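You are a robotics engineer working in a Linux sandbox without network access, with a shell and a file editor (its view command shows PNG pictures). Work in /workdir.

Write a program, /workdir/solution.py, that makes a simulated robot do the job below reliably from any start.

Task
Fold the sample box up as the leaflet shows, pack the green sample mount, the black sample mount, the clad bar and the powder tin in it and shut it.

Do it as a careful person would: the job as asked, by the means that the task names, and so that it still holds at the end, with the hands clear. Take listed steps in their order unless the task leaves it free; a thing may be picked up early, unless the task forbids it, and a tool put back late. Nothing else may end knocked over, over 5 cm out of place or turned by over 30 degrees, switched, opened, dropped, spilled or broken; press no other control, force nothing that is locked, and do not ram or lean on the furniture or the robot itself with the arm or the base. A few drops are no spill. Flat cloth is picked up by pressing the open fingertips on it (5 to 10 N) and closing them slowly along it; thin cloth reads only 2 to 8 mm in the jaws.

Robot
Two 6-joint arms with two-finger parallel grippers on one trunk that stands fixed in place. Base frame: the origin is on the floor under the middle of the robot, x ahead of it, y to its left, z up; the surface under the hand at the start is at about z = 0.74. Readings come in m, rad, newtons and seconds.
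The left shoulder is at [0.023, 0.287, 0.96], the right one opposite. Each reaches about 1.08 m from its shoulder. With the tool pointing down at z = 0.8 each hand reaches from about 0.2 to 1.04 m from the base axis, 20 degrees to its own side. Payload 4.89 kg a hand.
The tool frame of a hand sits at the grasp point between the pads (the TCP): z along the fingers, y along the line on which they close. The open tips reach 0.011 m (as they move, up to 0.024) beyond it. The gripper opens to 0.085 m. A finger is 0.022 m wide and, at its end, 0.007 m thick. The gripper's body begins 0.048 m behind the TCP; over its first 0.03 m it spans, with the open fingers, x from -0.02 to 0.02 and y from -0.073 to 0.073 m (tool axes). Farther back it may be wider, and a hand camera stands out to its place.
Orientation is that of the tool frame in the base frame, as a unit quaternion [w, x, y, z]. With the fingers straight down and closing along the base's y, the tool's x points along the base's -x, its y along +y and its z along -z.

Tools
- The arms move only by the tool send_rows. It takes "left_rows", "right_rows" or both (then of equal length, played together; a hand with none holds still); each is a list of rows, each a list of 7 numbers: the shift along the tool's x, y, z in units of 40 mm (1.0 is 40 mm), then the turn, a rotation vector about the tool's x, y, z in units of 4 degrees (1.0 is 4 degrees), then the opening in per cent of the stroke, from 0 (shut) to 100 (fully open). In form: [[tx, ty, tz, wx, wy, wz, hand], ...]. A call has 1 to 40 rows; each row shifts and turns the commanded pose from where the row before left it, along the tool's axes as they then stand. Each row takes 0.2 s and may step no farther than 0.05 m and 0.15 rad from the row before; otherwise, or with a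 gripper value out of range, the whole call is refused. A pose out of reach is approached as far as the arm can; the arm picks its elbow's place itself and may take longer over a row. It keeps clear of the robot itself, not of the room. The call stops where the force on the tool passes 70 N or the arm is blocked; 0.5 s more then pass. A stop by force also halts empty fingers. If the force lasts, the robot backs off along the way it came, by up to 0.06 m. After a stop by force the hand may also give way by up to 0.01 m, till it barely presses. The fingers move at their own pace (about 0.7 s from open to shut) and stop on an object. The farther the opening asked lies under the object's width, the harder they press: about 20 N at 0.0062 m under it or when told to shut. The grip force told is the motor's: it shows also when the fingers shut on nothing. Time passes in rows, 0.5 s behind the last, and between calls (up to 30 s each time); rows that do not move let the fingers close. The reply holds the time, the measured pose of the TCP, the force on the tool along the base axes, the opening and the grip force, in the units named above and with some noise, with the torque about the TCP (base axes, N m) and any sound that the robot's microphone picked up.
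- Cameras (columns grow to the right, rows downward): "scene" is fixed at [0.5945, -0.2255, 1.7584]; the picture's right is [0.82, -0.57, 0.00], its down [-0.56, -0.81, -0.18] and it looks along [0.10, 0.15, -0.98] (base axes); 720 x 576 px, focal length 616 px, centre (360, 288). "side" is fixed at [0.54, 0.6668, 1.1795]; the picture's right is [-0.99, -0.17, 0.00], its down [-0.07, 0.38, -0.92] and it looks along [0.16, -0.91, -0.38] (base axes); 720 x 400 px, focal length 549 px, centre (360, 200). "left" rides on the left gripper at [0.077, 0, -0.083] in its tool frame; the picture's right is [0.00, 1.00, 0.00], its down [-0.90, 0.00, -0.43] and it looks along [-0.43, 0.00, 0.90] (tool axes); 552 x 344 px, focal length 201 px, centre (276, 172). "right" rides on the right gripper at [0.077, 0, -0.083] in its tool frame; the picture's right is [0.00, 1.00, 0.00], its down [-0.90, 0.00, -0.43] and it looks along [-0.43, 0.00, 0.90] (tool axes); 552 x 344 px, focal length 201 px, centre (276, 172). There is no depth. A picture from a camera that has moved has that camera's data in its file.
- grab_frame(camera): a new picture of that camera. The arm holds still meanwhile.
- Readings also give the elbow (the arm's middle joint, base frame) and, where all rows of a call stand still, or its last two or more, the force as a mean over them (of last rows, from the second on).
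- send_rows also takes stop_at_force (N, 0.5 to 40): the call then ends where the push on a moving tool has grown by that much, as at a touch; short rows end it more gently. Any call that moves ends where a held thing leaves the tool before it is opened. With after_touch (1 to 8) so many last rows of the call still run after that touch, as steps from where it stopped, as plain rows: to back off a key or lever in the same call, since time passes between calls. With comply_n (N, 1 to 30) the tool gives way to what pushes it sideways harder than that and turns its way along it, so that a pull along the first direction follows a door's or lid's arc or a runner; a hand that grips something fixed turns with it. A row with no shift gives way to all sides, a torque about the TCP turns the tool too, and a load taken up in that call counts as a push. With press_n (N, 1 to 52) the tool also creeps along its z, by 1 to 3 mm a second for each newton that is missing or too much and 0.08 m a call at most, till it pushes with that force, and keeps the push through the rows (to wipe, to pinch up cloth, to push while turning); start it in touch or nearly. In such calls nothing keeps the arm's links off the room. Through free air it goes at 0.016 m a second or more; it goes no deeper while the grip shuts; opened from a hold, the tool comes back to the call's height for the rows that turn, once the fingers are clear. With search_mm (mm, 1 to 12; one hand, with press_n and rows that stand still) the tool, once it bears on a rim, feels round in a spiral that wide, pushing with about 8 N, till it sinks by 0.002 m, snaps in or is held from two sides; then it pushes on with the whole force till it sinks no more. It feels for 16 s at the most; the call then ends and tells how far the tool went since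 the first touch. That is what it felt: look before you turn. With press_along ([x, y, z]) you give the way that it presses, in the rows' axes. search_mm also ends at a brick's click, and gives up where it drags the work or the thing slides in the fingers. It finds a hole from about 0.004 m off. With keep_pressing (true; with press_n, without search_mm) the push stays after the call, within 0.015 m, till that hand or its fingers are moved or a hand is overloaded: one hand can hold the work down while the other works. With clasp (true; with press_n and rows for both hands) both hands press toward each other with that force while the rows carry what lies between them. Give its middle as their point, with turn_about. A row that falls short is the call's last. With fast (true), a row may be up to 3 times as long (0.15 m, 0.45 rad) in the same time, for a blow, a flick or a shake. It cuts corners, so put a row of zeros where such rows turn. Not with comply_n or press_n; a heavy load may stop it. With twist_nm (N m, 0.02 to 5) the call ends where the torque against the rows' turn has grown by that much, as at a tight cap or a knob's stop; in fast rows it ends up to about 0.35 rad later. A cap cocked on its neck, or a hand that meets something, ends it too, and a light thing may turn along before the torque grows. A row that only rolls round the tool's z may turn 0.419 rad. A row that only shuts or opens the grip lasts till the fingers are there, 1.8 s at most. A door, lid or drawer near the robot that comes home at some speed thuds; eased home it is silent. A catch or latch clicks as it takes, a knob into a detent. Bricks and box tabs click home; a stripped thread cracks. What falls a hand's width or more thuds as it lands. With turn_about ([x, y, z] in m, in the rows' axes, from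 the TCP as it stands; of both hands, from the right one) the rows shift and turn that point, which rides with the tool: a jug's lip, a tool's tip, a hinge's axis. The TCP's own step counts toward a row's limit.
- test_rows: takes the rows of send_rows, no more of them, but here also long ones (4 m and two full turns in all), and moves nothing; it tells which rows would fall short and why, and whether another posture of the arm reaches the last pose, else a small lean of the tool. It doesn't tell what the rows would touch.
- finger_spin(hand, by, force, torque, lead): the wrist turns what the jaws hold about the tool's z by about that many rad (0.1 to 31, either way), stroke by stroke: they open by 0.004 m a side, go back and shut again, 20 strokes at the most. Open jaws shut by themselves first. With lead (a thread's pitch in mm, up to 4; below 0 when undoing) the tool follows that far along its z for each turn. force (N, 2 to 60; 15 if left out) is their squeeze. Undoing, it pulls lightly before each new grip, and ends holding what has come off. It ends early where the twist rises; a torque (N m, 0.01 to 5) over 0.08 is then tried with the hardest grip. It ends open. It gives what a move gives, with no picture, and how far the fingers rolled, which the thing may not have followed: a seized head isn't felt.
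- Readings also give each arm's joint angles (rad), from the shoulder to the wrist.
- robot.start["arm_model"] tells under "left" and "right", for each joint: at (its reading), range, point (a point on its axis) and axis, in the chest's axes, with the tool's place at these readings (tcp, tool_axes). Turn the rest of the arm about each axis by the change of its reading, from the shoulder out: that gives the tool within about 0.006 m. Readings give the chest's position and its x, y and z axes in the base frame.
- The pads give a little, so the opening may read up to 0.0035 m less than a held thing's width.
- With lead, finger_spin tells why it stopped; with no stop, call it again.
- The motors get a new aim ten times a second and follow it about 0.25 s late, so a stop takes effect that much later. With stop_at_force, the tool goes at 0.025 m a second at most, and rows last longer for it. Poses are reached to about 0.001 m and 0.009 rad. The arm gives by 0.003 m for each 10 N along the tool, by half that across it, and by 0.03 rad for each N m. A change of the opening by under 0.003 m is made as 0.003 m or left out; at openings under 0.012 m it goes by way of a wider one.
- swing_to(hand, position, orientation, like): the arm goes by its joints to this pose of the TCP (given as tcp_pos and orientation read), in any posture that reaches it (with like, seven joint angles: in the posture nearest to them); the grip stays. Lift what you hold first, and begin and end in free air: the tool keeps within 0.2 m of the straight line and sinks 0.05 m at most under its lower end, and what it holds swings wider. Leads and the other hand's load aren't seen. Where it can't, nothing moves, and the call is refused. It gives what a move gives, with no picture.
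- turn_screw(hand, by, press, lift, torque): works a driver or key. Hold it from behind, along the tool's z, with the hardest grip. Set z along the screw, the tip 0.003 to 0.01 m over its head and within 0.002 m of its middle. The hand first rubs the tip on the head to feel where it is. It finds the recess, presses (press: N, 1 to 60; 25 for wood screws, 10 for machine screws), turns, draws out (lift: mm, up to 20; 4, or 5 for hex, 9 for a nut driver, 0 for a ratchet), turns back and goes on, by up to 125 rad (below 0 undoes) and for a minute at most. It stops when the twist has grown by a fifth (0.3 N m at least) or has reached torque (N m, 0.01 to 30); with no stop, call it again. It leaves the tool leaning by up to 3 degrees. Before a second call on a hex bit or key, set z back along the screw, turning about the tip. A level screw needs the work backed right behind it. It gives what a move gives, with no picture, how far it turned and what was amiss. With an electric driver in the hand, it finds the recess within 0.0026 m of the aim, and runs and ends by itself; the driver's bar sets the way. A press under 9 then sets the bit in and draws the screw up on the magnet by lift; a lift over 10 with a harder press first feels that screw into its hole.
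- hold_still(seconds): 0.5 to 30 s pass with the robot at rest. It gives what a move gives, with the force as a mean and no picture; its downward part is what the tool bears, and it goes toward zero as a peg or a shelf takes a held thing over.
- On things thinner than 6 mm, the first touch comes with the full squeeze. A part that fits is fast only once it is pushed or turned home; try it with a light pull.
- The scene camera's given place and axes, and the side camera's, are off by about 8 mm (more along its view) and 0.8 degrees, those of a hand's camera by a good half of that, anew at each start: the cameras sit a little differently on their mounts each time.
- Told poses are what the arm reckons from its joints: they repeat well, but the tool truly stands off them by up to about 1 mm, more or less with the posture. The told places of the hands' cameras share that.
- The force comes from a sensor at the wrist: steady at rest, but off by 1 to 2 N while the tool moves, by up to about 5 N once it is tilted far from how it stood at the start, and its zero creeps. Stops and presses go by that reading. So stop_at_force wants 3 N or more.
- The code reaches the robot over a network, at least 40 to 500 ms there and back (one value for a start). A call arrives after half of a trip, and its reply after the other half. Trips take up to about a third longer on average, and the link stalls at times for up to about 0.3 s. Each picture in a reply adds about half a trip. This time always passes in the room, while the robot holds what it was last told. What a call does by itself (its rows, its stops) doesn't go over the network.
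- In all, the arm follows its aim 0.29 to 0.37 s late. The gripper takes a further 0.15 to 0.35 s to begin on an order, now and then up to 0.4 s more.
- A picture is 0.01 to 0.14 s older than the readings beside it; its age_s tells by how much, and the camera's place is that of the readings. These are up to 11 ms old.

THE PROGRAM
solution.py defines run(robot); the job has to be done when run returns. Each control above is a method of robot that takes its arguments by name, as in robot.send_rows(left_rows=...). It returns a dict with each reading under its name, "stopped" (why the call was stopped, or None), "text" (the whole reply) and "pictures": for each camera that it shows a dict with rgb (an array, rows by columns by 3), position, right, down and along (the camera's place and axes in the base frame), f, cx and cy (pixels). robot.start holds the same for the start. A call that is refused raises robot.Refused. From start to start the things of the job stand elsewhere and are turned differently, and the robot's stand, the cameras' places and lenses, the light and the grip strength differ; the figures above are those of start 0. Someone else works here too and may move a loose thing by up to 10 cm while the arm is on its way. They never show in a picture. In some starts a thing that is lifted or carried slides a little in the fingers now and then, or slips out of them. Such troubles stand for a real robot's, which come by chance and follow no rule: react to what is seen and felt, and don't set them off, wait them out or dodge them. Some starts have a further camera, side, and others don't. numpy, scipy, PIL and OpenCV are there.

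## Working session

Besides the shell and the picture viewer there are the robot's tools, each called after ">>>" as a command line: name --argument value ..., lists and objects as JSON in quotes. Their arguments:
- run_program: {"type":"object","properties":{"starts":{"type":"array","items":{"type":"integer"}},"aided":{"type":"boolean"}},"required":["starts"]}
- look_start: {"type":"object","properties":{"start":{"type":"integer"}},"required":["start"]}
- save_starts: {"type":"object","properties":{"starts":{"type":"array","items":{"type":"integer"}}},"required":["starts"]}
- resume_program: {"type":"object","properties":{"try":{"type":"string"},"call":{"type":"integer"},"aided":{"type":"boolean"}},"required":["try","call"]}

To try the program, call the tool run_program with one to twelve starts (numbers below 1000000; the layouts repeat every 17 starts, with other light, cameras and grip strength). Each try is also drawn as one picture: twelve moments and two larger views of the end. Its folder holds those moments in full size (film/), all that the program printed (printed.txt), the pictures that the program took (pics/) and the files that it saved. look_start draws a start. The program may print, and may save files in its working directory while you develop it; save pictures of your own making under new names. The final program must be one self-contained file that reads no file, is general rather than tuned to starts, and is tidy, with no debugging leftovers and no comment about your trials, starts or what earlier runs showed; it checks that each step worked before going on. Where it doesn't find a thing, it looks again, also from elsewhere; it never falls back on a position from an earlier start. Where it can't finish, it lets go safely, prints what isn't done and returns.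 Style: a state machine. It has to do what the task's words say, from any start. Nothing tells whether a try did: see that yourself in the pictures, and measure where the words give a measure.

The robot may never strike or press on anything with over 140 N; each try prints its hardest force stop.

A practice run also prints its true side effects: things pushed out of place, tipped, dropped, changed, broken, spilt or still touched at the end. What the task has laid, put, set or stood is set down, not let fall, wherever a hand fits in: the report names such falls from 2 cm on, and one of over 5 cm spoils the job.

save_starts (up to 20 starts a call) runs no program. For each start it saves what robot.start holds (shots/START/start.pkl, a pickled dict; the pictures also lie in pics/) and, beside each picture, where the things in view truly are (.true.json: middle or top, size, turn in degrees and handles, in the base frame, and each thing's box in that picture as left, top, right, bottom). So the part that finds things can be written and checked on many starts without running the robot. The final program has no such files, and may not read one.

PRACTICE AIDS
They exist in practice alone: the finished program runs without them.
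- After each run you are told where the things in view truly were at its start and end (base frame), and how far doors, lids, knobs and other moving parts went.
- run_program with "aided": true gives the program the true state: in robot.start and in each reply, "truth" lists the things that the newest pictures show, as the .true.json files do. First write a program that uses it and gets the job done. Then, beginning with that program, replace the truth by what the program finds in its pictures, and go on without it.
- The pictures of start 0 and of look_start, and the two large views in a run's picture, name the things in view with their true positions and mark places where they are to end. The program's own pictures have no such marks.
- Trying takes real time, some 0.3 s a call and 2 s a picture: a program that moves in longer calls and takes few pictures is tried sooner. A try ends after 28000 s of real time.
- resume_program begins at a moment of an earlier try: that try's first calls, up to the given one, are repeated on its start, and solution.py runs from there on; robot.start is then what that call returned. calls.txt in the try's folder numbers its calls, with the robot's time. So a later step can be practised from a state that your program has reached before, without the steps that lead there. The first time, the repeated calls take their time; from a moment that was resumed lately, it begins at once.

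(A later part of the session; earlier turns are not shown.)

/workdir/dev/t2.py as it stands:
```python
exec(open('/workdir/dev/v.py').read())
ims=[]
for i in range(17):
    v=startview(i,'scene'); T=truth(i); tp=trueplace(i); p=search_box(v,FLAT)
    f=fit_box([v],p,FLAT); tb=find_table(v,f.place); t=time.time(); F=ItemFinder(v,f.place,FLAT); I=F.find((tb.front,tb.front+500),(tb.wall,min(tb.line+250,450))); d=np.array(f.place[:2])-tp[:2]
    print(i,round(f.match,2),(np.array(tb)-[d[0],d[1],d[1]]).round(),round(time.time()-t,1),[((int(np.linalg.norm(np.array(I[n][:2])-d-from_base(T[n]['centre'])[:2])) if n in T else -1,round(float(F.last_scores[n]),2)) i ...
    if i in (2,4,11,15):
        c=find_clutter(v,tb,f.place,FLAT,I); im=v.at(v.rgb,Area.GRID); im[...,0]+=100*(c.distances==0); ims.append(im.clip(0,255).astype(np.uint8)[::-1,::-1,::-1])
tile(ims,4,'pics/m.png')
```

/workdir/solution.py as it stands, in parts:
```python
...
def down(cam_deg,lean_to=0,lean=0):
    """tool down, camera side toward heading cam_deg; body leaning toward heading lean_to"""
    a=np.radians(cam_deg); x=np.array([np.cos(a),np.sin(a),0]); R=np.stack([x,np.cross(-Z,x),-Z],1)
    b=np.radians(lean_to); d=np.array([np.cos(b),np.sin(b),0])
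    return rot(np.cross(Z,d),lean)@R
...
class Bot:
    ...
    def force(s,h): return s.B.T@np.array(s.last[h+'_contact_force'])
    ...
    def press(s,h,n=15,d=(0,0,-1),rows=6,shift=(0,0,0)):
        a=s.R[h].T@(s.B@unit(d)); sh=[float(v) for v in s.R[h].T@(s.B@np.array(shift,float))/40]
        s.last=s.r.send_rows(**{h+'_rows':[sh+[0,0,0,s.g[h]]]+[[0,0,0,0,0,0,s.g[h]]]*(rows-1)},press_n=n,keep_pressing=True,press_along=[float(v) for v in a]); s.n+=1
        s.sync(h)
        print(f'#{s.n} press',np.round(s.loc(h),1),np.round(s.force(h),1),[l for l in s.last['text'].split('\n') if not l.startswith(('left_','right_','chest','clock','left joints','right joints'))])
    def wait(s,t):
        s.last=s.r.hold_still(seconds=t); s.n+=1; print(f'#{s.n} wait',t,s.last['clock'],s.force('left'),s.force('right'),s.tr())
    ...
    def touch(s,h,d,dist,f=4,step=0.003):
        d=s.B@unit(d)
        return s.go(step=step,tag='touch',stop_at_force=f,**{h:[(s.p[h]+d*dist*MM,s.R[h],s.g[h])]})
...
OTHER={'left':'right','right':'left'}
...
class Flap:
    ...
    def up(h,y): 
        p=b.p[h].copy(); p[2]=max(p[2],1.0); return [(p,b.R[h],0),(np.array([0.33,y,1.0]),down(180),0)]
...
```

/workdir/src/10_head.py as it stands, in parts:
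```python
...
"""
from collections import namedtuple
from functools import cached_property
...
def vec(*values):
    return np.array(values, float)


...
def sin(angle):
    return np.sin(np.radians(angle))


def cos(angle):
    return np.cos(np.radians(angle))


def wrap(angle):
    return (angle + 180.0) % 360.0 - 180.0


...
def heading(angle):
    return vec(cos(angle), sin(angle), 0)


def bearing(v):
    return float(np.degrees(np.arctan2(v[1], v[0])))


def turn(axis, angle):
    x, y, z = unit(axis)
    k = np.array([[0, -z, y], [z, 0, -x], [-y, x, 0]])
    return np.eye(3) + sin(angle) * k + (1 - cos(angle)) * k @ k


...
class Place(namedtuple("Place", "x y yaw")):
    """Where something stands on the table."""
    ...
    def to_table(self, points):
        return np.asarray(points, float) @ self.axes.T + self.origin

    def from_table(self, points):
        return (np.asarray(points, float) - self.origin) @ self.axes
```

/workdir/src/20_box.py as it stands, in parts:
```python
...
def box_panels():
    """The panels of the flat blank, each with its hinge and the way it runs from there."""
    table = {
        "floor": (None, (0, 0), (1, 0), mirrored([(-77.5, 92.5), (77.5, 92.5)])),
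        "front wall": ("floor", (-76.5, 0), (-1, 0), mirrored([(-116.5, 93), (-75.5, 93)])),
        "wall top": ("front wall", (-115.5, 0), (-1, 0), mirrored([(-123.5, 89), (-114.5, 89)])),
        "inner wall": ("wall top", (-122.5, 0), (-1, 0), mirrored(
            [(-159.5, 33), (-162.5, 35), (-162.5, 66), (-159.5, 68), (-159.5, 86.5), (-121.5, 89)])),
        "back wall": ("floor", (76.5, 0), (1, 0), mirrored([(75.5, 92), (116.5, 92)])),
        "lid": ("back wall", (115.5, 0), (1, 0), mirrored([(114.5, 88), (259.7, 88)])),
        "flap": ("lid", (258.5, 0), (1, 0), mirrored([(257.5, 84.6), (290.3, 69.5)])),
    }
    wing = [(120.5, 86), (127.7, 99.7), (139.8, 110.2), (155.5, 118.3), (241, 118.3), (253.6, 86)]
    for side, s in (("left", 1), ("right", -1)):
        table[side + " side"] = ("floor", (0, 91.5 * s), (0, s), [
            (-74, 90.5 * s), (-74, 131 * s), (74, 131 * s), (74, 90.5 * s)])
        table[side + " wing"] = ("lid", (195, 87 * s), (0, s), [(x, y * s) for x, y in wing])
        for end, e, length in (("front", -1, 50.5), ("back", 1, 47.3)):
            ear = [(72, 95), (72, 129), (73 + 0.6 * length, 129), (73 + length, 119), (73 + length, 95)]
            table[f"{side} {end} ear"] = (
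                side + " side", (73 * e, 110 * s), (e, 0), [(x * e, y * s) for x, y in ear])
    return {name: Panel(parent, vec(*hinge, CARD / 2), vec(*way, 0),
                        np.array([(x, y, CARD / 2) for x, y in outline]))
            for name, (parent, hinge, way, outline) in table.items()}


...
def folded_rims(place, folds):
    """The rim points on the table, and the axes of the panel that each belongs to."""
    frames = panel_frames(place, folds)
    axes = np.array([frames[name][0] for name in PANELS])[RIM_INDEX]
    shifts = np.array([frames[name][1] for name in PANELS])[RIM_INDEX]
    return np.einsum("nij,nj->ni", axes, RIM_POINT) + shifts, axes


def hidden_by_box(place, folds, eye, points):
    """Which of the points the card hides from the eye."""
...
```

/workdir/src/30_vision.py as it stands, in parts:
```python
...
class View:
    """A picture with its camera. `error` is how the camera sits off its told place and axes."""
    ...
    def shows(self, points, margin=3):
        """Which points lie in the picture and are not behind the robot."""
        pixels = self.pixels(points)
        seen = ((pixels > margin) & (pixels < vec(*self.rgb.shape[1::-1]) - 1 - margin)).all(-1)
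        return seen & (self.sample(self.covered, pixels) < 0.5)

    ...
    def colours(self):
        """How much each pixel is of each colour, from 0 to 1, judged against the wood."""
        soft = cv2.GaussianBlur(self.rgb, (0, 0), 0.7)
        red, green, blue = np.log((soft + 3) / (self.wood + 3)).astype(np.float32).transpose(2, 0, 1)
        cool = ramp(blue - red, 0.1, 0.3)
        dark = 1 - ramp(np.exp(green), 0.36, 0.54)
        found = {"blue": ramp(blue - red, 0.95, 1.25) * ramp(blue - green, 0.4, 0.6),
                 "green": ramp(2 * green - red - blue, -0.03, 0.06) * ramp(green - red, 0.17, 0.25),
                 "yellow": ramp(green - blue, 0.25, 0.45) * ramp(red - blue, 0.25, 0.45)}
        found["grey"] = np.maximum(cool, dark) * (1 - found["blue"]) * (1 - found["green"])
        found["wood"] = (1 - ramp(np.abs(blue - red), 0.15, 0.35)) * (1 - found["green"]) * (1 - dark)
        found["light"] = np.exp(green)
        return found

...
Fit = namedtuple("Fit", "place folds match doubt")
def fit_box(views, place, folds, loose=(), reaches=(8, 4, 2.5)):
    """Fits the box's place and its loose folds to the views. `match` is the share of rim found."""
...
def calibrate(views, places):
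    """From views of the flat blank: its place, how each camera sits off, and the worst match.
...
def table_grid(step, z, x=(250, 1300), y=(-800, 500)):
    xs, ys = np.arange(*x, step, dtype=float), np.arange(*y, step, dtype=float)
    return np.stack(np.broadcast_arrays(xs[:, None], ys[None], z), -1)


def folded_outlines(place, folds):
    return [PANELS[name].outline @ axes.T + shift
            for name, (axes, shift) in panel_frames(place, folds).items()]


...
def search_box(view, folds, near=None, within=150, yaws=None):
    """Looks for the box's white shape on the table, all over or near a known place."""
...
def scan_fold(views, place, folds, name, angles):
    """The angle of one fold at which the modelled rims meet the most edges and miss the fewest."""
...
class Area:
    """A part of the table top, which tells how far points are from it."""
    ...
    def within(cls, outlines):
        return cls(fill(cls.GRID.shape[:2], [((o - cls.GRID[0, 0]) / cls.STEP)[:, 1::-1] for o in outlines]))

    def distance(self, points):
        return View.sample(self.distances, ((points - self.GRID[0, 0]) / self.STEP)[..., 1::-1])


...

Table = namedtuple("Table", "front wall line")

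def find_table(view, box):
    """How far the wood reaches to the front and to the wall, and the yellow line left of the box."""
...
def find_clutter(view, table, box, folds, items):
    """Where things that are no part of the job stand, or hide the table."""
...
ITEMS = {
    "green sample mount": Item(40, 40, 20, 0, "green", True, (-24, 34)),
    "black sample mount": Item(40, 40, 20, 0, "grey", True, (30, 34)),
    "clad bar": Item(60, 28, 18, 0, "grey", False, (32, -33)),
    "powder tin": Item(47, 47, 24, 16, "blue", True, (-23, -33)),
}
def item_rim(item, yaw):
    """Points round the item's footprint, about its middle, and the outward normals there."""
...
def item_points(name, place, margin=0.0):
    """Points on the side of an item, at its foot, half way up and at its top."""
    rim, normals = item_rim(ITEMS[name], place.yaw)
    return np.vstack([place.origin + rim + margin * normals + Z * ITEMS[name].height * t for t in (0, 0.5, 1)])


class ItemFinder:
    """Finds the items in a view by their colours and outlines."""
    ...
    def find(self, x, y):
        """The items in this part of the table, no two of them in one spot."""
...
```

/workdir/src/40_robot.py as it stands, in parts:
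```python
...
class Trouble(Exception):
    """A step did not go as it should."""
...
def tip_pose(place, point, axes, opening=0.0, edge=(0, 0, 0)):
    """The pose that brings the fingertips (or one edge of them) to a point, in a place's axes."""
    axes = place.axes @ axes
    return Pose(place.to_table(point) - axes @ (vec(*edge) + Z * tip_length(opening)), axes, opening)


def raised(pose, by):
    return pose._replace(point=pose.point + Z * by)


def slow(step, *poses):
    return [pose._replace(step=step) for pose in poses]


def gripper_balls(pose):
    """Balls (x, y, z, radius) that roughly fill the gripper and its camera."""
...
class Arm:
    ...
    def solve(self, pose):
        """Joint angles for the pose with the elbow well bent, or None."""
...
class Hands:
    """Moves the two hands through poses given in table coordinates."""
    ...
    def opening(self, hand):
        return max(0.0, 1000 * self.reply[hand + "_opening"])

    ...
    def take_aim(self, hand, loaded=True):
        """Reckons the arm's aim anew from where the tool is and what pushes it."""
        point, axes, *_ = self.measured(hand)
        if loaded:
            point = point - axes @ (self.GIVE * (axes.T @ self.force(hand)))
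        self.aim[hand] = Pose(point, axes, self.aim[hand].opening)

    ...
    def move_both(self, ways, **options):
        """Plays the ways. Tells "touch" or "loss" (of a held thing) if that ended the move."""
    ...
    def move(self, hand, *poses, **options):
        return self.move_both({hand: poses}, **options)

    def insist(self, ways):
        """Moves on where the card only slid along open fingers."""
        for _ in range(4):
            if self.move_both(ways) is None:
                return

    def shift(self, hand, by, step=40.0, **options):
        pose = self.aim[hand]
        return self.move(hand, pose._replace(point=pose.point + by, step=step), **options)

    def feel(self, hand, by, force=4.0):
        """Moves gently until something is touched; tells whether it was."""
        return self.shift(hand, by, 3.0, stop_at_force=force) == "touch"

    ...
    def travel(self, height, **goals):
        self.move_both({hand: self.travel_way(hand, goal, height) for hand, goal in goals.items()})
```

View /workdir/pics/m.png

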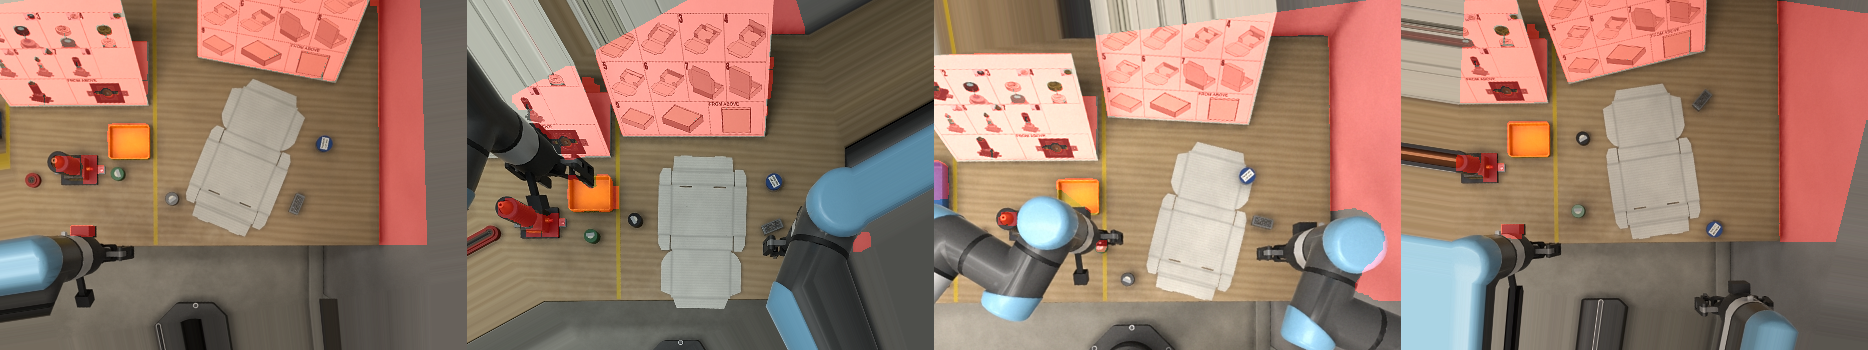

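```bash
cd /workdir && sed -i 's/ramp(blue - red, 0.95, 1.25) \* ramp(blue - green, 0.4, 0.6)/ramp(blue - red, 0.55, 0.8) * ramp(blue - green, 0.32, 0.46)/' src/30_vision.py && python3 dev/t2.py | cut -c30-
cat > src/45_plans.py <<'E'

# ---------------------------------------------------------------- planning

PIVOT = vec(30, 0, 0)
WORK_SPACE = np.array([(-200, -165, 0), (325, -165, 0), (325, 165, 0), (-200, 165, 0)], float)
CARRY_HEIGHT = 48.0
Grasp = namedtuple("Grasp", "hand width camera lean")


def stations(table):
    """Where the box is worked on: with its front over the table's edge, and with its lid in reach."""
    x, y = np.clip(600, table.front + 100, table.front + 125), min(-150, table.line - 170)
    return Place(x, y, 5), Place(min(x, 600), y, 5)


def between(start, end, count):
    """Places that take the blank from one place to another, turning it about its pivot."""
    a, b = start.to_table(PIVOT), end.to_table(PIVOT)
    return [about_pivot(a + t * (b - a), start.yaw + t * wrap(end.yaw - start.yaw))
            for t in np.arange(1, count + 1) / count]


def about_pivot(point, yaw):
    return Place(*(point - turn(Z, yaw) @ PIVOT)[:2], wrap(yaw))


def strokes(start, goal):
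    """The places between strokes. A wide turn is made on the spot, with the lid going round the right."""
    twist = (goal.yaw - start.yaw + 150) % 360 - 150
    if abs(twist) <= 45:
        return [goal]
    spot, count = goal.to_table(PIVOT) - 25 * Y, int(np.ceil(abs(twist) / 55))
    there = np.linalg.norm(start.to_table(PIVOT) - spot) < 20
    return [about_pivot(spot, start.yaw + twist * k / count) for k in range(there, count)] + [goal]


def room_needed(box, folds, goals, works):
    """The part of the table that the blank sweeps on its way and that the fingers need round it."""
    places = [box]
    for goal in goals:
        places += between(places[-1], goal, 12)
    return Area.within([outline for place in places for outline in folded_outlines(place, folds)]
                       + [place.to_table(WORK_SPACE) for place in works])


def carried(pose, start, end):
    """The pose, moved along with something that goes from one place to another."""
    return pose._replace(point=end.to_table(start.from_table(pose.point)),
                         axes=end.axes @ start.axes.T @ pose.axes)


def grasp_pose(grasp, place, lift=0.0, spread=0.0):
    """The hand at an item, the lowest edge of its fingertips just over the item's foot."""
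    axes = down(grasp.camera, grasp.lean)
    pose = tip_pose(place, Z * (3.5 + 11 * abs(sin(grasp.lean)) + lift), axes, grasp.width)
    return pose._replace(opening=min(grasp.width + spread, STROKE))


def grasps(name, leans):
    """Ways to take an item; the camera's heading counts from the item's own."""
    item = ITEMS[name]
    if item.length == item.width:
        ways = [(item.width, camera) for camera in range(0, 360, 15)]
    else:
        ways = [(item.width, 0), (item.width, 180), (item.length, 90), (item.length, 270)]
    return [Grasp(hand, width, camera, lean) for hand in HANDS for width, camera in ways for lean in leans]


class Surroundings:
    """What a hand has to keep clear of while it moves one item."""

    def __init__(self, arms, table, clutter, box, folds, others):
        self.arms, self.table, self.clutter = arms, table, clutter
        rims = folded_rims(box, folds)[0]
        self.points = np.vstack([rims[rims[:, 2] > 5], [(0, 0, -500)]]
                                + [item_points(name, place) for name, place in others.items()])

    def hand_room(self, pose):
        """The gripper's least distance from anything. Clutter, its height unknown, counts less higher up."""
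        balls = gripper_balls(pose)
        middles, radii = balls[:, :3], balls[:, 3]
        things = np.linalg.norm(middles[:, None] - self.points, axis=2).min(1)
        clutter = self.clutter.distance(middles) + 0.6 * np.maximum(middles[:, 2] - radii - 25, 0)
        return (np.minimum(things, clutter) - radii).min()

    def arm_fits(self, hand, pose):
        """Whether the arm reaches the pose without winding up its wrist or nearing the wall."""
        angles = self.arms[hand].solve(pose) if abs(wrap(bearing(pose.axes[:, 0]))) > 55 else None
        if angles is None:
            return False
        balls = np.vstack([self.arms[hand].balls(angles), gripper_balls(pose)])
        return (balls[:, 1] - balls[:, 3]).min() > self.table.wall + 15

    def choose(self, options, least=1.0):
        """Of (choice, hand, poses, cost), the roomiest and cheapest choice that the arm can do."""
        rooms = [min(self.hand_room(pose) for pose in poses) for _, _, poses, _ in options]
        for k in np.argsort([cost - min(room, 20) for (*_, cost), room in zip(options, rooms)]):
            choice, hand, poses, _ = options[k]
            if rooms[k] > least and all(self.arm_fits(hand, pose) for pose in poses):
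                return choice
        return None


def grasp_cost(grasp, place, box):
    """Upright grasps across the narrow way, by the hand on that side, come first."""
    across = SIDE[grasp.hand] * (place.y - box.y) < -60
    return abs(grasp.lean) / 4 + grasp.width / 10 + 25 * across \
        + abs(wrap(place.yaw + grasp.camera - 180)) / 40
E
cat > src/50_job.py <<'E'

# ---------------------------------------------------------------- the job

REST = {"left": Pose(vec(330, 400, 260), down(180)), "right": Pose(vec(310, -360, 260), down(180))}
Hold = namedtuple("Hold", "hand x y camera lean toward force")
HOLD_FLOOR = {hand: Hold(hand, 35, 45 * s, 90 * s, 12, 90 * s, 48) for hand, s in SIDE.items()}
HOLD_LID = {"left": Hold("left", 150, 40, 90, 15, 135, 48), "right": Hold("right", 150, -35, -90, 12, -90, 48)}
HOLD_FRONT = Hold("left", -30, 35, 135, 20, 150, 30)

# A crease is made by bending a panel as far as `bend`; it then springs back to about `rest`.
Crease = namedtuple("Crease", "hand hold hinge length camera edge bend rest least")
CREASES = {
    "right side": Crease("right", HOLD_FLOOR["left"], (0, -91.5), 39.5, -90, BACK_EDGE, 152, 90, 84),
    "left side": Crease("left", HOLD_FLOOR["right"], (0, 91.5), 39.5, 90, BACK_EDGE, 152, 90, 84),
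    "right wing": Crease("right", HOLD_LID["left"], (195, -87), 31.3, -90, BACK_EDGE, 118, 66, 54),
    "left wing": Crease("left", HOLD_LID["right"], (195, 87), 31.3, 90, BACK_EDGE, 118, 66, 54),
    "flap": Crease("right", HOLD_LID["left"], (258.5, -40), 31.8, 180, CAMERA_EDGE, 160, 95, 86),
}
ROLLED = {"front wall": 53.0, "wall top": 58.0, "inner wall": 24.0}
LOCKED = {"front wall": 89.0, "wall top": 88.0, "inner wall": 93.0}


def on_lid(back, lid, along, inward):
    """The x and z of a point that lies along the lid and inward of it, in box coordinates."""
    return (76.5 + 39 * cos(back) + along * cos(back + lid) - inward * sin(back + lid),
            1.5 + 39 * sin(back) + along * sin(back + lid) + inward * cos(back + lid))


class Job:
    """The state machine. Each state acts and looks; what is then known decides on the next state."""

    TRIES = {"place": 10, "park": 4, "pack": 5, "survey": 4}

    def __init__(self, robot):
        self.hands = Hands(robot)
        self.errors = {camera: np.zeros(6) for camera in (*HANDS, "scene")}
        self.box = self.table = self.clutter = self.holding = self.carrying = None
        self.folds = dict(FLAT)
        self.items = {}
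        self.done = set()
        self.visits = Counter()

    def run(self):
        state = self.next_state()
        while state and self.visits[state] < self.TRIES.get(state[0], 3):
            self.visits[state] += 1
            try:
                getattr(self, state[0])(*state[1:])
                state = self.next_state()
            except (Trouble, self.hands.robot.Refused) as trouble:
                print(f"{' '.join(state)}: {trouble}")
                self.visits["recover",] = self.visits["recover",] * (state == ("recover",))
                state = ("recover",)
        self.withdraw()
        if state:
            print(f"Gave up at '{' '.join(state)}'. Not done: {', '.join(self.left_to_do())}.")
        else:
            print("The box is folded, packed and shut.")

    def next_state(self):
        if self.table is None:
            return ("survey",)
        if "shut" in self.done:
            return None
        if len(self.items) < len(ITEMS):
            return ("find_items",)
        state = self.next_fold() or next((("pack", n) for n in ITEMS if not self.packed(n)), ("shut",))
        goal = self.station(state)
        if state[0] not in ("pack", "shut"):
            room = self.room_needed()
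            for name, place in self.items.items():
                if not self.packed(name) and room.distance(item_points(name, place)).min() < 4:
                    return ("park", name)
        if np.linalg.norm((self.box.origin - goal.origin) / (14, 25, 1)) > 1 or abs(wrap(self.box.yaw - goal.yaw)) > 9:
            return ("place", *state)
        return state

    def next_fold(self):
        def creased(name):
            return self.folds[name] >= CREASES[name].least

        if "lock" not in self.done:
            for side in ("right", "left"):
                if side not in self.done and not creased(side + " side"):
                    return ("crease", side + " side")
            for side in ("left", "right"):
                if side not in self.done:
                    return ("turn_ears", side)
            return ("lock_front",) if self.folds["wall top"] > 35 else ("roll_front",)
        if self.folds["back wall"] < 25:
            for name in ("right wing", "flap", "left wing"):
                if not creased(name):
                    return ("crease", name)
            return ("raise_back",)
        return None

    def station(self, state):
        at_edge, near = stations(self.table)
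        return near if "lock" in self.done and state[0] not in ("pack", "shut") else at_edge

    def room_needed(self):
        works = stations(self.table)
        return room_needed(self.box, self.folds, strokes(self.box, works[0]), works)

    def packed(self, name):
        return "lock" in self.done and name in self.items \
            and (np.abs(self.box.from_table(self.items[name].origin)[:2]) < (66, 82)).all()

    def left_to_do(self):
        folding = ["folding the box"] if self.table is None or self.next_fold() else []
        return folding + [f"packing the {name}" for name in ITEMS if not self.packed(name)] + ["shutting the box"]

    # ------------------------------------------------------------ looking

    def view(self, camera):
        picture = self.hands.picture(camera)
        return View(camera, picture, self.errors[camera], np.vstack([self.hands.balls(hand) for hand in HANDS]))

    def look(self, *cameras, unsure=()):
        """Finds the box near its last place, and measures the folds that may have changed."""
        views = [self.view(camera) for camera in cameras]
        fit = self.measure(views, self.box, unsure)
        if fit.match < 0.5 or fit.doubt > 1.0:
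            raise Trouble("the box is not as expected")
        self.settle_on(fit)
        return views

    def measure(self, views, place, unsure):
        folds = dict(self.folds)
        for name in unsure:
            folds[name] = scan_fold(views, place, folds, name, np.arange(0, 126, 5.0))
        return fit_box(views, place, folds, unsure)

    def settle_on(self, fit):
        for name in [name for name in self.items if self.packed(name)]:
            x, y, _ = fit.place.to_table(self.box.from_table(self.items[name].origin))
            self.items[name] = Place(x, y, self.items[name].yaw + fit.place.yaw - self.box.yaw)
        self.box, self.folds = fit.place, fit.folds

    def look_for_items(self, view, x=None, y=None):
        """Notes the items that the view shows, and forgets those that it shows to be gone."""
        x = x or (self.table.front, self.table.front + 500)
        y = y or (self.table.wall, min(self.table.line + 250, 450))
        found = ItemFinder(view, self.box, self.folds).find(x, y)
        for name, place in list(self.items.items()):
            points = item_points(name, place)
            if x[0] < place.x < x[1] and y[0] < place.y < y[1] and view.shows(points).all() \
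                    and not hidden_by_box(self.box, self.folds, view.eye, points[-12:]).any():
                del self.items[name]
        self.items.update(found)

    def survey(self):
        """Finds the flat blank, learns from it how the cameras sit, and maps the table."""
        self.hands.travel(240, **REST)
        scene = self.view("scene")
        place = search_box(scene, FLAT)
        if place is None:
            place = self.search_with_hands(lambda view: search_box(view, FLAT))
        self.box = fit_box([scene], place, FLAT).place
        middle = Place(*self.box.to_table((60, 0, 0))[:2], (self.box.yaw + 90) % 180 - 90 + 10 * self.visits["survey",] - 10)
        spots = {"right": [((-40, -40, 130), down(-90, 8, 180)), ((-110, 0, 140), down(180, 5))],
                 "left": [((-70, 60, 140), down(90, 15, 135)), ((-130, 10, 140), down(180, 15, 135))]}
        views = [scene]
        for hand in spots:
            for point, axes in spots[hand]:
                self.hands.travel(130, **{hand: tip_pose(middle, point, axes)})
                views.append(self.view(hand))
            self.hands.travel(180, **{hand: REST[hand]})
        places = [search_box(view, FLAT, self.box, 50, self.box.yaw + np.arange(-4, 5, 2)) for view in views]
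        if None in places:
            raise Trouble("a camera does not show the blank")
        box, errors, sound = calibrate(views, places)
        if not sound:
            raise Trouble("the cameras do not agree on the blank")
        self.box, self.errors = box, errors
        scene = self.view("scene")
        self.table = find_table(scene, box)
        if self.table is None:
            raise Trouble("the table's edges are not in sight")
        self.map_table(scene)

    def map_table(self, scene):
        self.look_for_items(scene)
        self.clutter = find_clutter(scene, self.table, self.box, self.folds, self.items)

    def search_with_hands(self, find):
        """Looks over the table with the hands' cameras until `find` finds something."""
        front = self.table.front if self.table else 480
        for hand, spots in (("left", [(60, 60), (60, -120)]), ("right", [(60, -380), (220, -380), (60, -220)])):
            for x, y in spots:
                self.hands.travel(200, **{hand: tip_pose(TABLE, (front + x, y, 200), down(180, 10))})
                found = find(self.view(hand))
                if found:
                    break
            self.hands.travel(200, **{hand: REST[hand]})
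            if found:
                return found
        raise Trouble("nothing found")

    def find_items(self):
        def all_found(view):
            self.look_for_items(view)
            return len(self.items) == len(ITEMS)

        self.let_go(to_rest=True)
        if not all_found(self.view("scene")):
            self.search_with_hands(all_found)
        self.clutter = find_clutter(self.view("scene"), self.table, self.box, self.folds, self.items)

    # ------------------------------------------------------------ holding and moving the box

    def at(self, point, axes, opening=0.0, edge=(0, 0, 0), step=40.0):
        return tip_pose(self.box, point, axes, opening, edge)._replace(step=step)

    def headroom(self):
        """A height at which fingertips pass over the box."""
        return max(70.0, folded_rims(self.box, self.folds)[0][:, 2].max() + 20)

    def let_go(self, to_rest=False):
        """Takes both hands off the box, each to its own side."""
        self.holding = None
        height = max(self.headroom(), 175 * to_rest)
        aside = {hand: self.at((30, 200 * s, height + 20), down(90 * s)) for hand, s in SIDE.items()}
        self.hands.travel(height, **(REST if to_rest else aside))

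    def hold(self, hold):
        """Pins the box to the table with one hand's shut fingers."""
        if self.holding == hold:
            return
        self.let_go()
        axes = down(hold.camera, hold.lean, hold.toward)
        self.hands.travel(self.headroom(), **{hold.hand: self.at((hold.x, hold.y, 60), axes)})
        self.look(*HANDS, "scene")
        self.hands.move(hold.hand, self.at((hold.x, hold.y, 9), axes, step=20))
        self.hands.press(hold.hand, hold.force)
        self.hands.press(hold.hand, hold.force, self.hands.force(hold.hand) * (0.4, 0.4, 0))
        if self.hands.force(hold.hand)[2] < 0.7 * hold.force or self.hands.tip(hold.hand)[2] > 10:
            raise Trouble("the box is not pinned down")
        self.holding = hold

    def place(self, *next_state):
        """One stroke that slides the box toward its station: with two hands while it is flat."""
        goal = strokes(self.box, self.station(next_state))[0]
        self.let_go()
        if max(self.folds.values()) < 30:
            halfway = between(self.box, goal, 2)[0].yaw
            fingers = {hand: (PIVOT + heading(90 * s - halfway) * 105, down(90 * s - halfway, 12))
                       for hand, s in SIDE.items()}
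        else:
            fingers = {"left": (vec(20, 0, 0), down(120, 15))}
        self.hands.travel(self.headroom(), **{
            hand: self.at(point + 60 * Z, axes) for hand, (point, axes) in fingers.items()})
        self.look(*fingers, "scene")
        self.hands.move_both({hand: [self.at(point + 11 * Z, axes, step=20)]
                              for hand, (point, axes) in fingers.items()})
        for hand in fingers:
            if not self.hands.feel(hand, -12 * Z):
                raise Trouble("no card under the finger")
        way = between(self.box, goal, 16)
        self.hands.move_both({hand: [carried(raised(self.hands.aim[hand], -1.5), self.box, place)._replace(step=8)
                                     for place in [self.box] + way] for hand in fingers})
        self.settle_on(Fit(goal, self.folds, 1, 0))
        self.hands.move_both({hand: slow(3, raised(self.hands.aim[hand], 8)) for hand in fingers})
        self.let_go()
        self.look(*HANDS, "scene")

    # ------------------------------------------------------------ folding

    def hover(self, hand, pose, unsure=()):
        """Brings the hand over its work and looks at the box from there."""
        self.hands.travel(self.headroom(), **{hand: pose})
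        self.look(*HANDS, "scene", unsure=unsure)
        self.hands.take_aim(hand, loaded=False)

    def feel_edge(self, hand, edge, way, expected):
        """Feels inward for a cut edge of the card; tells how far outside `expected` it lies."""
        if self.hands.feel(hand, -12 * self.box.axes @ way):
            off = (self.box.from_table(self.hands.tip(hand, edge)) - expected) @ way
            if abs(off) < 3.5:
                return off
        raise Trouble("the card's edge is not where it was seen")

    def crease(self, name):
        """Lifts a panel by its edge, gets under it, and bends it over far enough to stay up."""
        crease, hands = CREASES[name], self.hands
        hand, length, way = crease.hand, crease.length, PANELS[name].way
        hinge, axes, grip = vec(*crease.hinge, 0), down(crease.camera), length - 7

        def at(out, z, step):
            return self.at(hinge + way * out + Z * z, axes, 0, crease.edge, step)

        def arc(angles, radius, step):
            return [at(radius * cos(a) + 1.3 * sin(a), 1.5 + radius * sin(a) - 1.3 * cos(a), step) for a in angles]

        self.hold(crease.hold)
        self.hover(hand, at(length + 6, 60, 40))
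        hands.move(hand, at(length + 6, 6, 20))
        if not hands.feel(hand, -10 * Z) or abs(hands.tip(hand)[2]) > 2.8:
            raise Trouble("no bare table beside the " + name)
        hinge[2] = hands.tip(hand)[2]
        hands.move(hand, at(length + 6, 4, 5))
        hands.take_aim(hand, loaded=False)
        hands.move(hand, at(length + 6, 0.2, 3))
        if self.folds[name] < 12:
            hinge += way * self.feel_edge(hand, crease.edge, way, hinge + way * length)
            hands.move(hand, at(grip, 0.2, 3), *arc((8, 16, 24, 32, 40), grip, 3),
                       at(length + 4, 0.6 * length, 10), at(length + 4, 5, 10), at(length + 3, 0.3, 4))
        hands.move(hand, at(grip + 2, 0.3, 3), *arc((10, 20, 30, 45, 60, 75, 90), grip, 3))
        if hands.tip(hand)[2] < grip - 5:
            raise Trouble("the finger is caught under the " + name)
        bend = min(crease.bend + 8 * (self.visits["crease", name] - 1) * (self.folds[name] > 40), 172)
        if bend < 135:
            hands.move(hand, *arc(np.linspace(90, bend, 4), grip, 3))
            hands.wait(7)
            hands.move(hand, *arc([95], grip, 8), at(length, grip, 8), at(length, 60, 20))
        else:
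            height = 1.5 + length * sin(bend) - 1.5 * cos(bend)
            hands.move(hand, *arc([110], grip, 5), *arc([125], grip + 1, 5), *arc([138], grip + 3, 5),
                       at(-length - 1, height + 1, 3), at(-length - 1, height - 2, 3))
            hands.wait(3)
            hands.shift(hand, Z * np.clip(1.3 * (hinge[2] + height - hands.tip(hand)[2]), -5, 5))
            hands.wait(4)
            hands.move(hand, at(6 - length, length + 8, 8), at(6 - length, 65, 20))
        self.folds[name] = crease.rest
        self.hover(hand, at(length - 10, 70, 40), unsure=[name])

    def turn_ears(self, hand):
        """Swings the two ears of one side in across the box, then sets the side upright again."""
        s, hands = SIDE[hand], self.hands
        axes, ears = down(90 * s), [hand + " back ear", hand + " front ear"]

        def at(end, angle, gap=0.0, z=20.0, step=10.0):
            along, across = vec(end * cos(angle), -s * sin(angle), 0), vec(end * sin(angle), s * cos(angle), 0)
            off = CARD / 2 + gap + 7 * abs(across[0]) + 11 * abs(across[1])
            return self.at(vec(73 * end, 91.5 * s, z) + 33 * along + off * across, axes, step=step)

        self.hold(HOLD_FLOOR[OTHER[hand]])
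        self.hover(hand, self.at((0, 120 * s, 70), axes))
        for ear, end in zip(ears, (1, -1)):
            if self.folds[ear] < 80:
                start = min(-35, self.folds[ear] - 45) if self.folds[ear] < 40 else self.folds[ear] - 30
                hands.move(hand, at(end, start, 12, 65, 40), at(end, start, 12, step=20),
                           *[at(end, angle) for angle in np.linspace(start + 5, 157, 14)])
                hands.wait(5)
                hands.move(hand, *[at(end, angle, step=15) for angle in (130, 100, 70)], at(end, 70, z=65, step=20))
                self.folds[ear] = 90.0
        hands.move(hand, *[self.at((0, y * s, z), axes, 0, BACK_EDGE, step) for y, z, step in (
            (107.5, 65, 40), (107.5, 30, 15), (89.3, 31.5, 4), (107.5, 30, 10), (107.5, 65, 20))])
        self.hover(hand, self.at((0, 110 * s, 80), axes), unsure=[hand + " side"] + ears)
        if min(self.folds[name] for name in ears + [hand + " side"]) >= 80:
            self.done.add(hand)

    def roll_front(self):
        """Lifts the front strip, which overhangs the table, and rolls it over the ears."""
        hands, axes, hinge = self.hands, down(180), vec(-76.5, 0, 0)

        def at(x, z, step):
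            return self.at(hinge + vec(x + 76.5, 0, z), axes, 0, BACK_EDGE, step)

        self.hold(HOLD_FLOOR["left"])
        self.hover("right", at(-166, 70, 40))
        hands.move("right", at(-166, 8, 20), at(-166, -6, 4))
        if self.folds["front wall"] < 8:
            hinge -= X * self.feel_edge("right", BACK_EDGE, -X, hinge - 83 * X)
        lift = [at(-76.5 - 79 * cos(a), 79 * sin(a) - max(6, 1 + a / 10), 3.5) for a in range(0, 101, 10)]
        roll = [at(x, z, 5) for x, z in ((-52, 65), (-42, 59), (-34, 53), (-30, 46), (-28, 40), (-28, 34),
                                         (-28, 28), (-30, 22), (-32, 17))]
        hands.move("right", *lift, *roll)
        hands.wait(5)
        hands.move("right", at(-24, 45, 10), at(-50, 70, 10), at(-100, 90, 10))
        self.folds.update(ROLLED)
        self.hover("right", at(-100, 100, 40), unsure=list(ROLLED))

    def straddle(self, outer, inner, step=4.0):
        """The right hand across the front wall, its two fingertips at these x and z."""
        outer, inner = vec(*outer), vec(*inner)
        x, z = (outer + inner) / 2
        return self.at((x, 0, z), down(-90, bearing(inner - outer), 180), np.linalg.norm(inner - outer), step=step)

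    def lock_front(self):
        """Squeezes the inner wall against the front wall and pushes its tabs into the floor's slots."""
        hands, at = self.hands, self.straddle
        self.hold(HOLD_FLOOR["left"])
        if self.folds["inner wall"] < 75:
            self.hover("right", at((-125, 80), (-70, 112), 40))
            hands.move("right", at((-112, 28), (-57, 60), 15))
            for outer, inner in (((-95, 28), (-40, 60)), ((-79, 28), (-26, 60)), ((-79, 28), (-40, 54)),
                                 ((-79, 28), (-40, 42)), ((-79, 27), (-43, 28)), ((-79, 20), (-48, 20)),
                                 ((-79, 16), (-54, 16)), ((-78, 14), (-60, 14))):
                hands.insist({"right": [at(outer, inner)]})
            hands.insist({"right": [at((-73.1, 14), (-73, 14))] * 5})
            for _ in range(14):
                if hands.opening("right") < 10.5:
                    break
                hands.shift("right", 1.5 * Z)
            else:
                raise Trouble("the inner wall does not come round")
        hands.heard = ""
        for _ in range(3):
            hands.grip("right", 30)
            hands.move("right", at((-88, 13), (-58, 13), 10))
            hands.take_aim("right", loaded=False)
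            hands.insist({"right": [at((-73.1, 13), (-73, 13))] * 6})
            while hands.heard.count("click") < 2 and hands.force("right")[2] < 40 and hands.aim["right"].point[2] > 18:
                hands.shift("right", -1.5 * Z)
            if hands.heard.count("click") >= 2:
                break
        hands.grip("right", 30)
        hands.move("right", at((-88, 70), (-58, 70), 15))
        hands.move("right", *[self.at((-72, 0, 70), down(-90))] * 3, self.at((-72, 0, 48), down(-90), step=10))
        hands.press("right", 25)
        hands.move("right", self.at((-72, 0, 70), down(-90), step=10))
        self.folds.update(LOCKED)
        self.hover("right", self.at((-40, -20, 90), down(-90)), unsure=["front wall"])
        if hands.heard.count("click") < 2 or self.folds["front wall"] < 80:
            raise Trouble("the tabs did not click home")
        self.done.add("lock")

    def raise_back(self):
        """Lifts the lid by its right wing until the back wall stands, and creases it there."""
        hands = self.hands

        def at(angle, opening=0.0, inward=20.5, step=8.0):
            x, z = on_lid(angle, 0, 65, inward)
            return self.at((x, -94 if opening else -88, z), down(180, 30 - 0.85 * angle, 0), opening, (0, 0, -10), step)

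        self.hold(HOLD_FRONT)
        start = self.folds["back wall"]
        self.hover("right", at(start, 38, 90, 40))
        hands.move("right", at(start, 38, 50, 20), at(start, 38, step=10), at(start))
        hands.grip("right", 0)
        if not 1.2 < hands.opening("right") < 6:
            raise Trouble("the wing is not between the fingers")
        if hands.move("right", *[at(angle) for angle in np.linspace(start, 93, 9)]):
            raise Trouble("the wing slipped from the fingers")
        hands.wait(7)
        hands.insist({"right": [at(angle) for angle in (85, 75, 65, 50)]})
        hands.insist({"right": [at(50, 38)] * 4})
        hands.move("right", at(50, 38, 80, 15))
        self.folds["back wall"] = 45.0
        self.let_go()
        self.look(*HANDS, "scene", unsure=["back wall"])

    # ------------------------------------------------------------ moving the items

    def surroundings(self, name):
        others = {other: place for other, place in self.items.items() if other != name}
        return Surroundings(self.hands.arms, self.table, self.clutter, self.box, self.folds, others)

    def parking_spot(self, name):
        """The nearest spot of bare table that is out of the way and easy for a hand to get at."""
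        front, wall, line = self.table
        spots = table_grid(8, 0, (front + 45, min(front + 360, 860)), (wall + 185, min(line, 150) + 120)).reshape(-1, 3)
        room = np.minimum(self.room_needed().distance(spots) - ITEMS[name].length / 2 + 35, self.clutter.distance(spots) - 15)
        for other, place in self.items.items():
            if other != name:
                room = np.minimum(room, np.linalg.norm(spots - place.origin, axis=1) - 35)
        far = np.linalg.norm(spots - self.items[name].origin, axis=1)
        return spots[np.argmin(far + 30 * np.maximum(50 - room, 0))]

    def park(self, name):
        """Sets an item down where it is out of the way."""
        self.let_go(to_rest=True)
        self.map_table(self.look("scene")[0])
        if name not in self.items:
            return
        place, spot = self.items[name], self.parking_spot(name)
        goal = Place(spot[0], spot[1], place.yaw)
        grasp = self.surroundings(name).choose([
            (grasp, grasp.hand, [grasp_pose(grasp, place, 0, 18), grasp_pose(grasp, goal, 0, 18)],
             grasp_cost(grasp, place, self.box)) for grasp in grasps(name, (0, 12, -12, 24, -24, 34, -34))])
        if grasp is None:
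            raise Trouble("no way to take hold of the " + name)
        self.carry(name, grasp, [goal], 0.0)

    def slot(self, name):
        """The item's own place in the box or, if that is taken, the nearest free one."""
        item = ITEMS[name]
        spots = table_grid(2, 0, (-64 + item.width / 2, 69 - item.width / 2),
                           (-76 + item.length / 2, 77 - item.length / 2)).reshape(-1, 3)
        cost = np.linalg.norm(spots[:, :2] - item.slot, axis=1)
        rim = spots[:, None] + item_rim(item, 90)[0]
        for other, place in self.items.items():
            if other != name and self.packed(other):
                taken = self.box.from_table(item_points(other, place)[:24])
                gap = np.linalg.norm(rim[:, :, None] - taken, axis=3).min((1, 2))
                cost += 100 * np.maximum(6 - gap, 0)
        return self.box.to_table(spots[np.argmin(cost)])

    def pack(self, name):
        """Sets an item down on the box's floor."""
        self.let_go(to_rest=True)
        self.map_table(self.look("scene")[0])
        if name not in self.items or self.packed(name):
            return
        place, (x, y, _), options = self.items[name], self.slot(name), []
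        gate = self.box.to_table((-10, np.copysign(205, self.box.from_table(place.origin)[1]), 0))
        is_round = ITEMS[name].length == ITEMS[name].width
        for grasp in grasps(name, [0]):
            for yaw in np.array((180, 90, 270)) - grasp.camera if is_round else (90, 270):
                way = [Place(gate[0], gate[1], place.yaw), Place(gate[0], gate[1], self.box.yaw + yaw),
                       Place(x, y, self.box.yaw + yaw)]
                poses = [grasp_pose(grasp, place, 0, 18), grasp_pose(grasp, way[-1], CARD, 9)]
                poses += [grasp_pose(grasp, spot, CARRY_HEIGHT) for spot in between(place, way[0], 2)]
                twist = abs(wrap(way[-1].yaw - place.yaw))
                options.append(((grasp, way), grasp.hand, poses, grasp_cost(grasp, place, self.box) + twist / 40))
        choice = self.surroundings(name).choose(options)
        if choice is None:
            return self.park(name)
        return self.carry(name, *choice, CARD)

    def carry(self, name, grasp, way, floor):
        """Takes the item, carries it low by way of these places, and sets it down by touch."""
        hands, hand, planned = self.hands, grasp.hand, self.items[name]
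        hands.travel(175, **{hand: grasp_pose(grasp, planned, 75, 18)})
        self.look_for_items(self.view(hand), (planned.x - 60, planned.x + 60), (planned.y - 60, planned.y + 60))
        place = self.items.get(name)
        if place is None or np.linalg.norm(place.origin - planned.origin) > 10:
            return
        is_round = ITEMS[name].length == ITEMS[name].width
        place = place._replace(yaw=planned.yaw + (not is_round) * ((place.yaw - planned.yaw + 90) % 180 - 90))
        hands.take_aim(hand, loaded=False)
        hands.move(hand, grasp_pose(grasp, place, 35, 18)._replace(step=20))
        if hands.move(hand, *slow(5, grasp_pose(grasp, place, 0, 18)), stop_at_force=6):
            raise Trouble(f"the fingers came down on something at the {name}")
        hands.grip(hand, grasp.width - 10, 5)
        if not -5 < hands.opening(hand) - grasp.width < 3:
            raise Trouble(f"the {name} is not between the fingers")
        self.carrying = (hand, grasp_pose(grasp, place, 0, -10), grasp.width)
        poses = [grasp_pose(grasp, spot, CARRY_HEIGHT, -10)._replace(step=20) for spot in [place] + way]
        if hands.move(hand, *poses) or hands.opening(hand) < grasp.width - 6:
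            self.carrying = None
            del self.items[name]
            raise Trouble(f"the {name} slipped out of the fingers")
        self.set_down(grasp_pose(grasp, way[-1], floor, -10))
        self.items[name] = way[-1]
        hands.shift(hand, 60 * Z, 20)
        self.look_for_items(self.view(hand), (way[-1].x - 40, way[-1].x + 40), (way[-1].y - 40, way[-1].y + 40))

    def set_down(self, pose):
        """Lowers the held item until it stands, and opens the fingers."""
        hand, _, width = self.carrying
        if self.hands.move(hand, raised(pose, 14)._replace(step=5), stop_at_force=5) == "touch":
            raise Trouble("the item came down on something")
        self.hands.feel(hand, -18 * Z, 3.5)
        self.hands.grip(hand, width + 9)
        self.carrying = None

    # ------------------------------------------------------------ shutting

    def on_lid_corner(self, back, lid, along, tilt, y, over=0.0, lean=30.0, opening=44.0, step=8.0):
        """The right hand with one finger on the lid and the other, if open, beside the right wing."""
        axes = turn(Y, tilt) @ down(180, lean, -90)
        x, z = on_lid(back, lid, along, -CARD / 2)
        edge = (11 * np.clip((180 - back - lid - tilt) / 5, -1, 1), opening / 2, 0)
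        return self.at(vec(x, y, z) + over * axes[:, 2], axes, opening, edge, step)

    def at_left_wing(self, lid, y, step):
        x, z = on_lid(90, lid, 112, 22)
        return self.at((x, y, z), turn(Y, 0.7 * (90 - lid)) @ down(90, 25), 0, BACK_EDGE, step)

    def shut(self):
        """Brings the lid over, steers the wings inside the sides and the flap inside the front."""
        hands, corner, wing = self.hands, self.on_lid_corner, self.at_left_wing

        def front(x, z, step=40.0):
            return self.at((x, 45, z), down(180, 20), 0, BACK_EDGE, step)

        self.let_go()
        self.look(*HANDS, "scene", unsure=["back wall", "lid"])
        hands.travel(self.headroom(), left=front(-71, 52), right=self.at((250, -200, 160), down(180, 30, -90), 44))
        hands.press("left", 12)
        hands.move("right", self.at((250, -80, 130), down(180, 30, -90), 44), corner(38, 0, 141, 10, -65, 22, step=20))
        hands.insist({"right": [corner(*angles, -65, over) for *angles, over in (
            (50, 0, 141, 12, 22), (65, 0, 141, 15, 22), (80, 0, 130, 25, 0), (90, 5, 125, 35, 0),
            (90, 20, 120, 45, 0), (90, 35, 115, 45, 0), (90, 44, 112, 44, 0))]})
        hands.wait(5)
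        hands.shift("left", self.box.axes @ (-10, 10, 25))
        hands.take_aim("left", loaded=False)
        hands.move("left", self.at((-80, 135, 110), down(120, 20)), wing(42, 115, 40), wing(42, 103, 4))
        hands.insist({"left": [wing(42, 83, 4)], "right": [corner(90, 44, 112, 44, -45, step=4)]})
        for lid in (52, 58, 65, 72):
            hands.insist({"left": [wing(lid - 2, 83, 5)], "right": [corner(90, lid, 112, 90 - lid, -45, step=5)]})
        hands.insist({"left": [wing(70, 110, 5)], "right": [corner(90, 72, 112, 18, -45, lean=0, step=5)]})
        hands.move_both({"left": [self.at((-60, 125, 90), down(130, 20)), self.at((-110, 60, 75), down(180, 20)), front(-80, 51)],
                         "right": [corner(90, 72, 112, 18, -45, lean=0, opening=0)]})
        hands.move("left", front(-64, 51, 3))
        hands.move("right", corner(90, 80, 112, 10, -45, lean=0, opening=0, step=3))
        hands.move("left", front(-90, 56, 8))
        last = [corner(90, lid, 112, max(0, 90 - lid), -45, lean=0, opening=0, step=4) for lid in (85, 90, 93)]
        hands.move("right", *last, stop_at_force=15)
        hands.wait(7)
        hands.shift("right", 12 * Z, 4)
        self.folds.update({"back wall": 90.0, "lid": 90.0, "flap": 92.0, "left wing": 90.0, "right wing": 90.0})
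        self.let_go()
        self.look(*HANDS, "scene", unsure=["lid"])
        if self.folds["lid"] > 85:
            self.done.add("shut")

    # ------------------------------------------------------------ when something goes wrong

    def free_hands(self):
        """Puts back what a hand carries, and lifts both hands off whatever they touch."""
        hands = self.hands
        if self.carrying:
            hand, origin, _ = self.carrying
            hands.take_aim(hand)
            hands.move(hand, hands.aim[hand]._replace(point=vec(*hands.aim[hand].point[:2], origin.point[2] + CARRY_HEIGHT)),
                       raised(origin, CARRY_HEIGHT)._replace(step=20))
            self.set_down(origin)
        for hand in HANDS:
            hands.take_aim(hand)
            if hands.opening(hand) > 1.2:
                hands.grip(hand, min(hands.opening(hand) + 14, STROKE))
            hands.insist({hand: slow(6, raised(hands.aim[hand], max(0, 60 - hands.tip(hand)[2])))})
        self.holding = None

    def recover(self):
        """Takes the hands away and finds out afresh how the box and the items lie."""
        self.free_hands()
        self.hands.travel(200, **REST)
        if self.table is None:
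            return
        scene = self.view("scene")
        place = search_box(scene, self.folds, self.box, 130, self.box.yaw + np.arange(-45, 46, 3)) or self.box
        self.settle_on(fit_box([scene], place, self.folds))
        self.let_go()
        unsure = [name for name in ("back wall", "lid", "flap", "left wing", "right wing")] if "lock" in self.done \
            else ["left side", "right side", *ROLLED]
        self.look(*HANDS, "scene", unsure=unsure)
        self.map_table(scene)

    def withdraw(self):
        try:
            self.free_hands()
            self.hands.travel(200, **REST)
        except (Trouble, self.hands.robot.Refused) as trouble:
            print(f"The hands could not be taken all the way back: {trouble}")


def run(robot):
    Job(robot).run()
E
sed -i 's/from collections import namedtuple/from collections import Counter, namedtuple/' src/10_head.py; grep -n "Refused" -r dev/*.py runs/*/solution.py | head -3; ls runs/036_start4 runs/036_start4/pics | head -30
```

```text
4 [(1, 0.85), (1, 0.85), (1, 0.74), (1, 0.73)]
9 [(3, 0.96), None, (0, 0.9), (2, 0.74)]
2 [(3, 0.87), (2, 0.8), (3, 0.97), (2, 0.76)]
4 [(1, 0.93), (0, 0.8), (1, 0.91), (1, 0.72)]
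2 [(6, 0.98), (3, 0.96), (2, 0.94), (1, 0.82)]
5 [(5, 0.93), (4, 0.81), (0, 0.98), (3, 0.84)]
2 [(1, 0.9), (1, 0.77), (2, 0.95), (2, 0.72)]
9 [None, (2, 0.68), (2, 0.88), (5, 0.57)]
5 [(3, 0.88), (2, 0.79), (16, 0.52), (5, 0.7)]
5 [(8, 0.65), (5, 0.67), (2, 0.66), (2, 0.79)]
8 [(1, 0.96), (1, 0.75), (3, 0.97), (2, 0.79)]
.6 [None, (1, 0.83), (2, 0.91), (4, 0.61)]
4 [(1, 0.93), (0, 0.68), (2, 0.83), (1, 0.78)]
.0 [(1, 0.83), (2, 0.61), (2, 0.89), (1, 0.64)]
.9 [(4, 0.95), (2, 0.88), (5, 0.95), (2, 0.66)]
.2 [(1, 0.94), (1, 0.65), (4, 0.93), (4, 0.77)]
.8 [(1, 0.97), (1, 0.86), (3, 0.9), (1, 0.89)]
runs/036_start4:
calls.txt
film
film.png
pics
printed.txt
solution.py

runs/036_start4/pics:
000_left.json
000_left.png
000_right.json
000_right.png
000_scene.json
000_scene.png
000_side.json
000_side.png
002_scene.json
002_scene.png
004_right.json
004_right.png
007_right.json
007_right.png
009_left.json
009_left.png
012_left.json
012_left.png
014_scene.json
014_scene.png
019_scene.json
```

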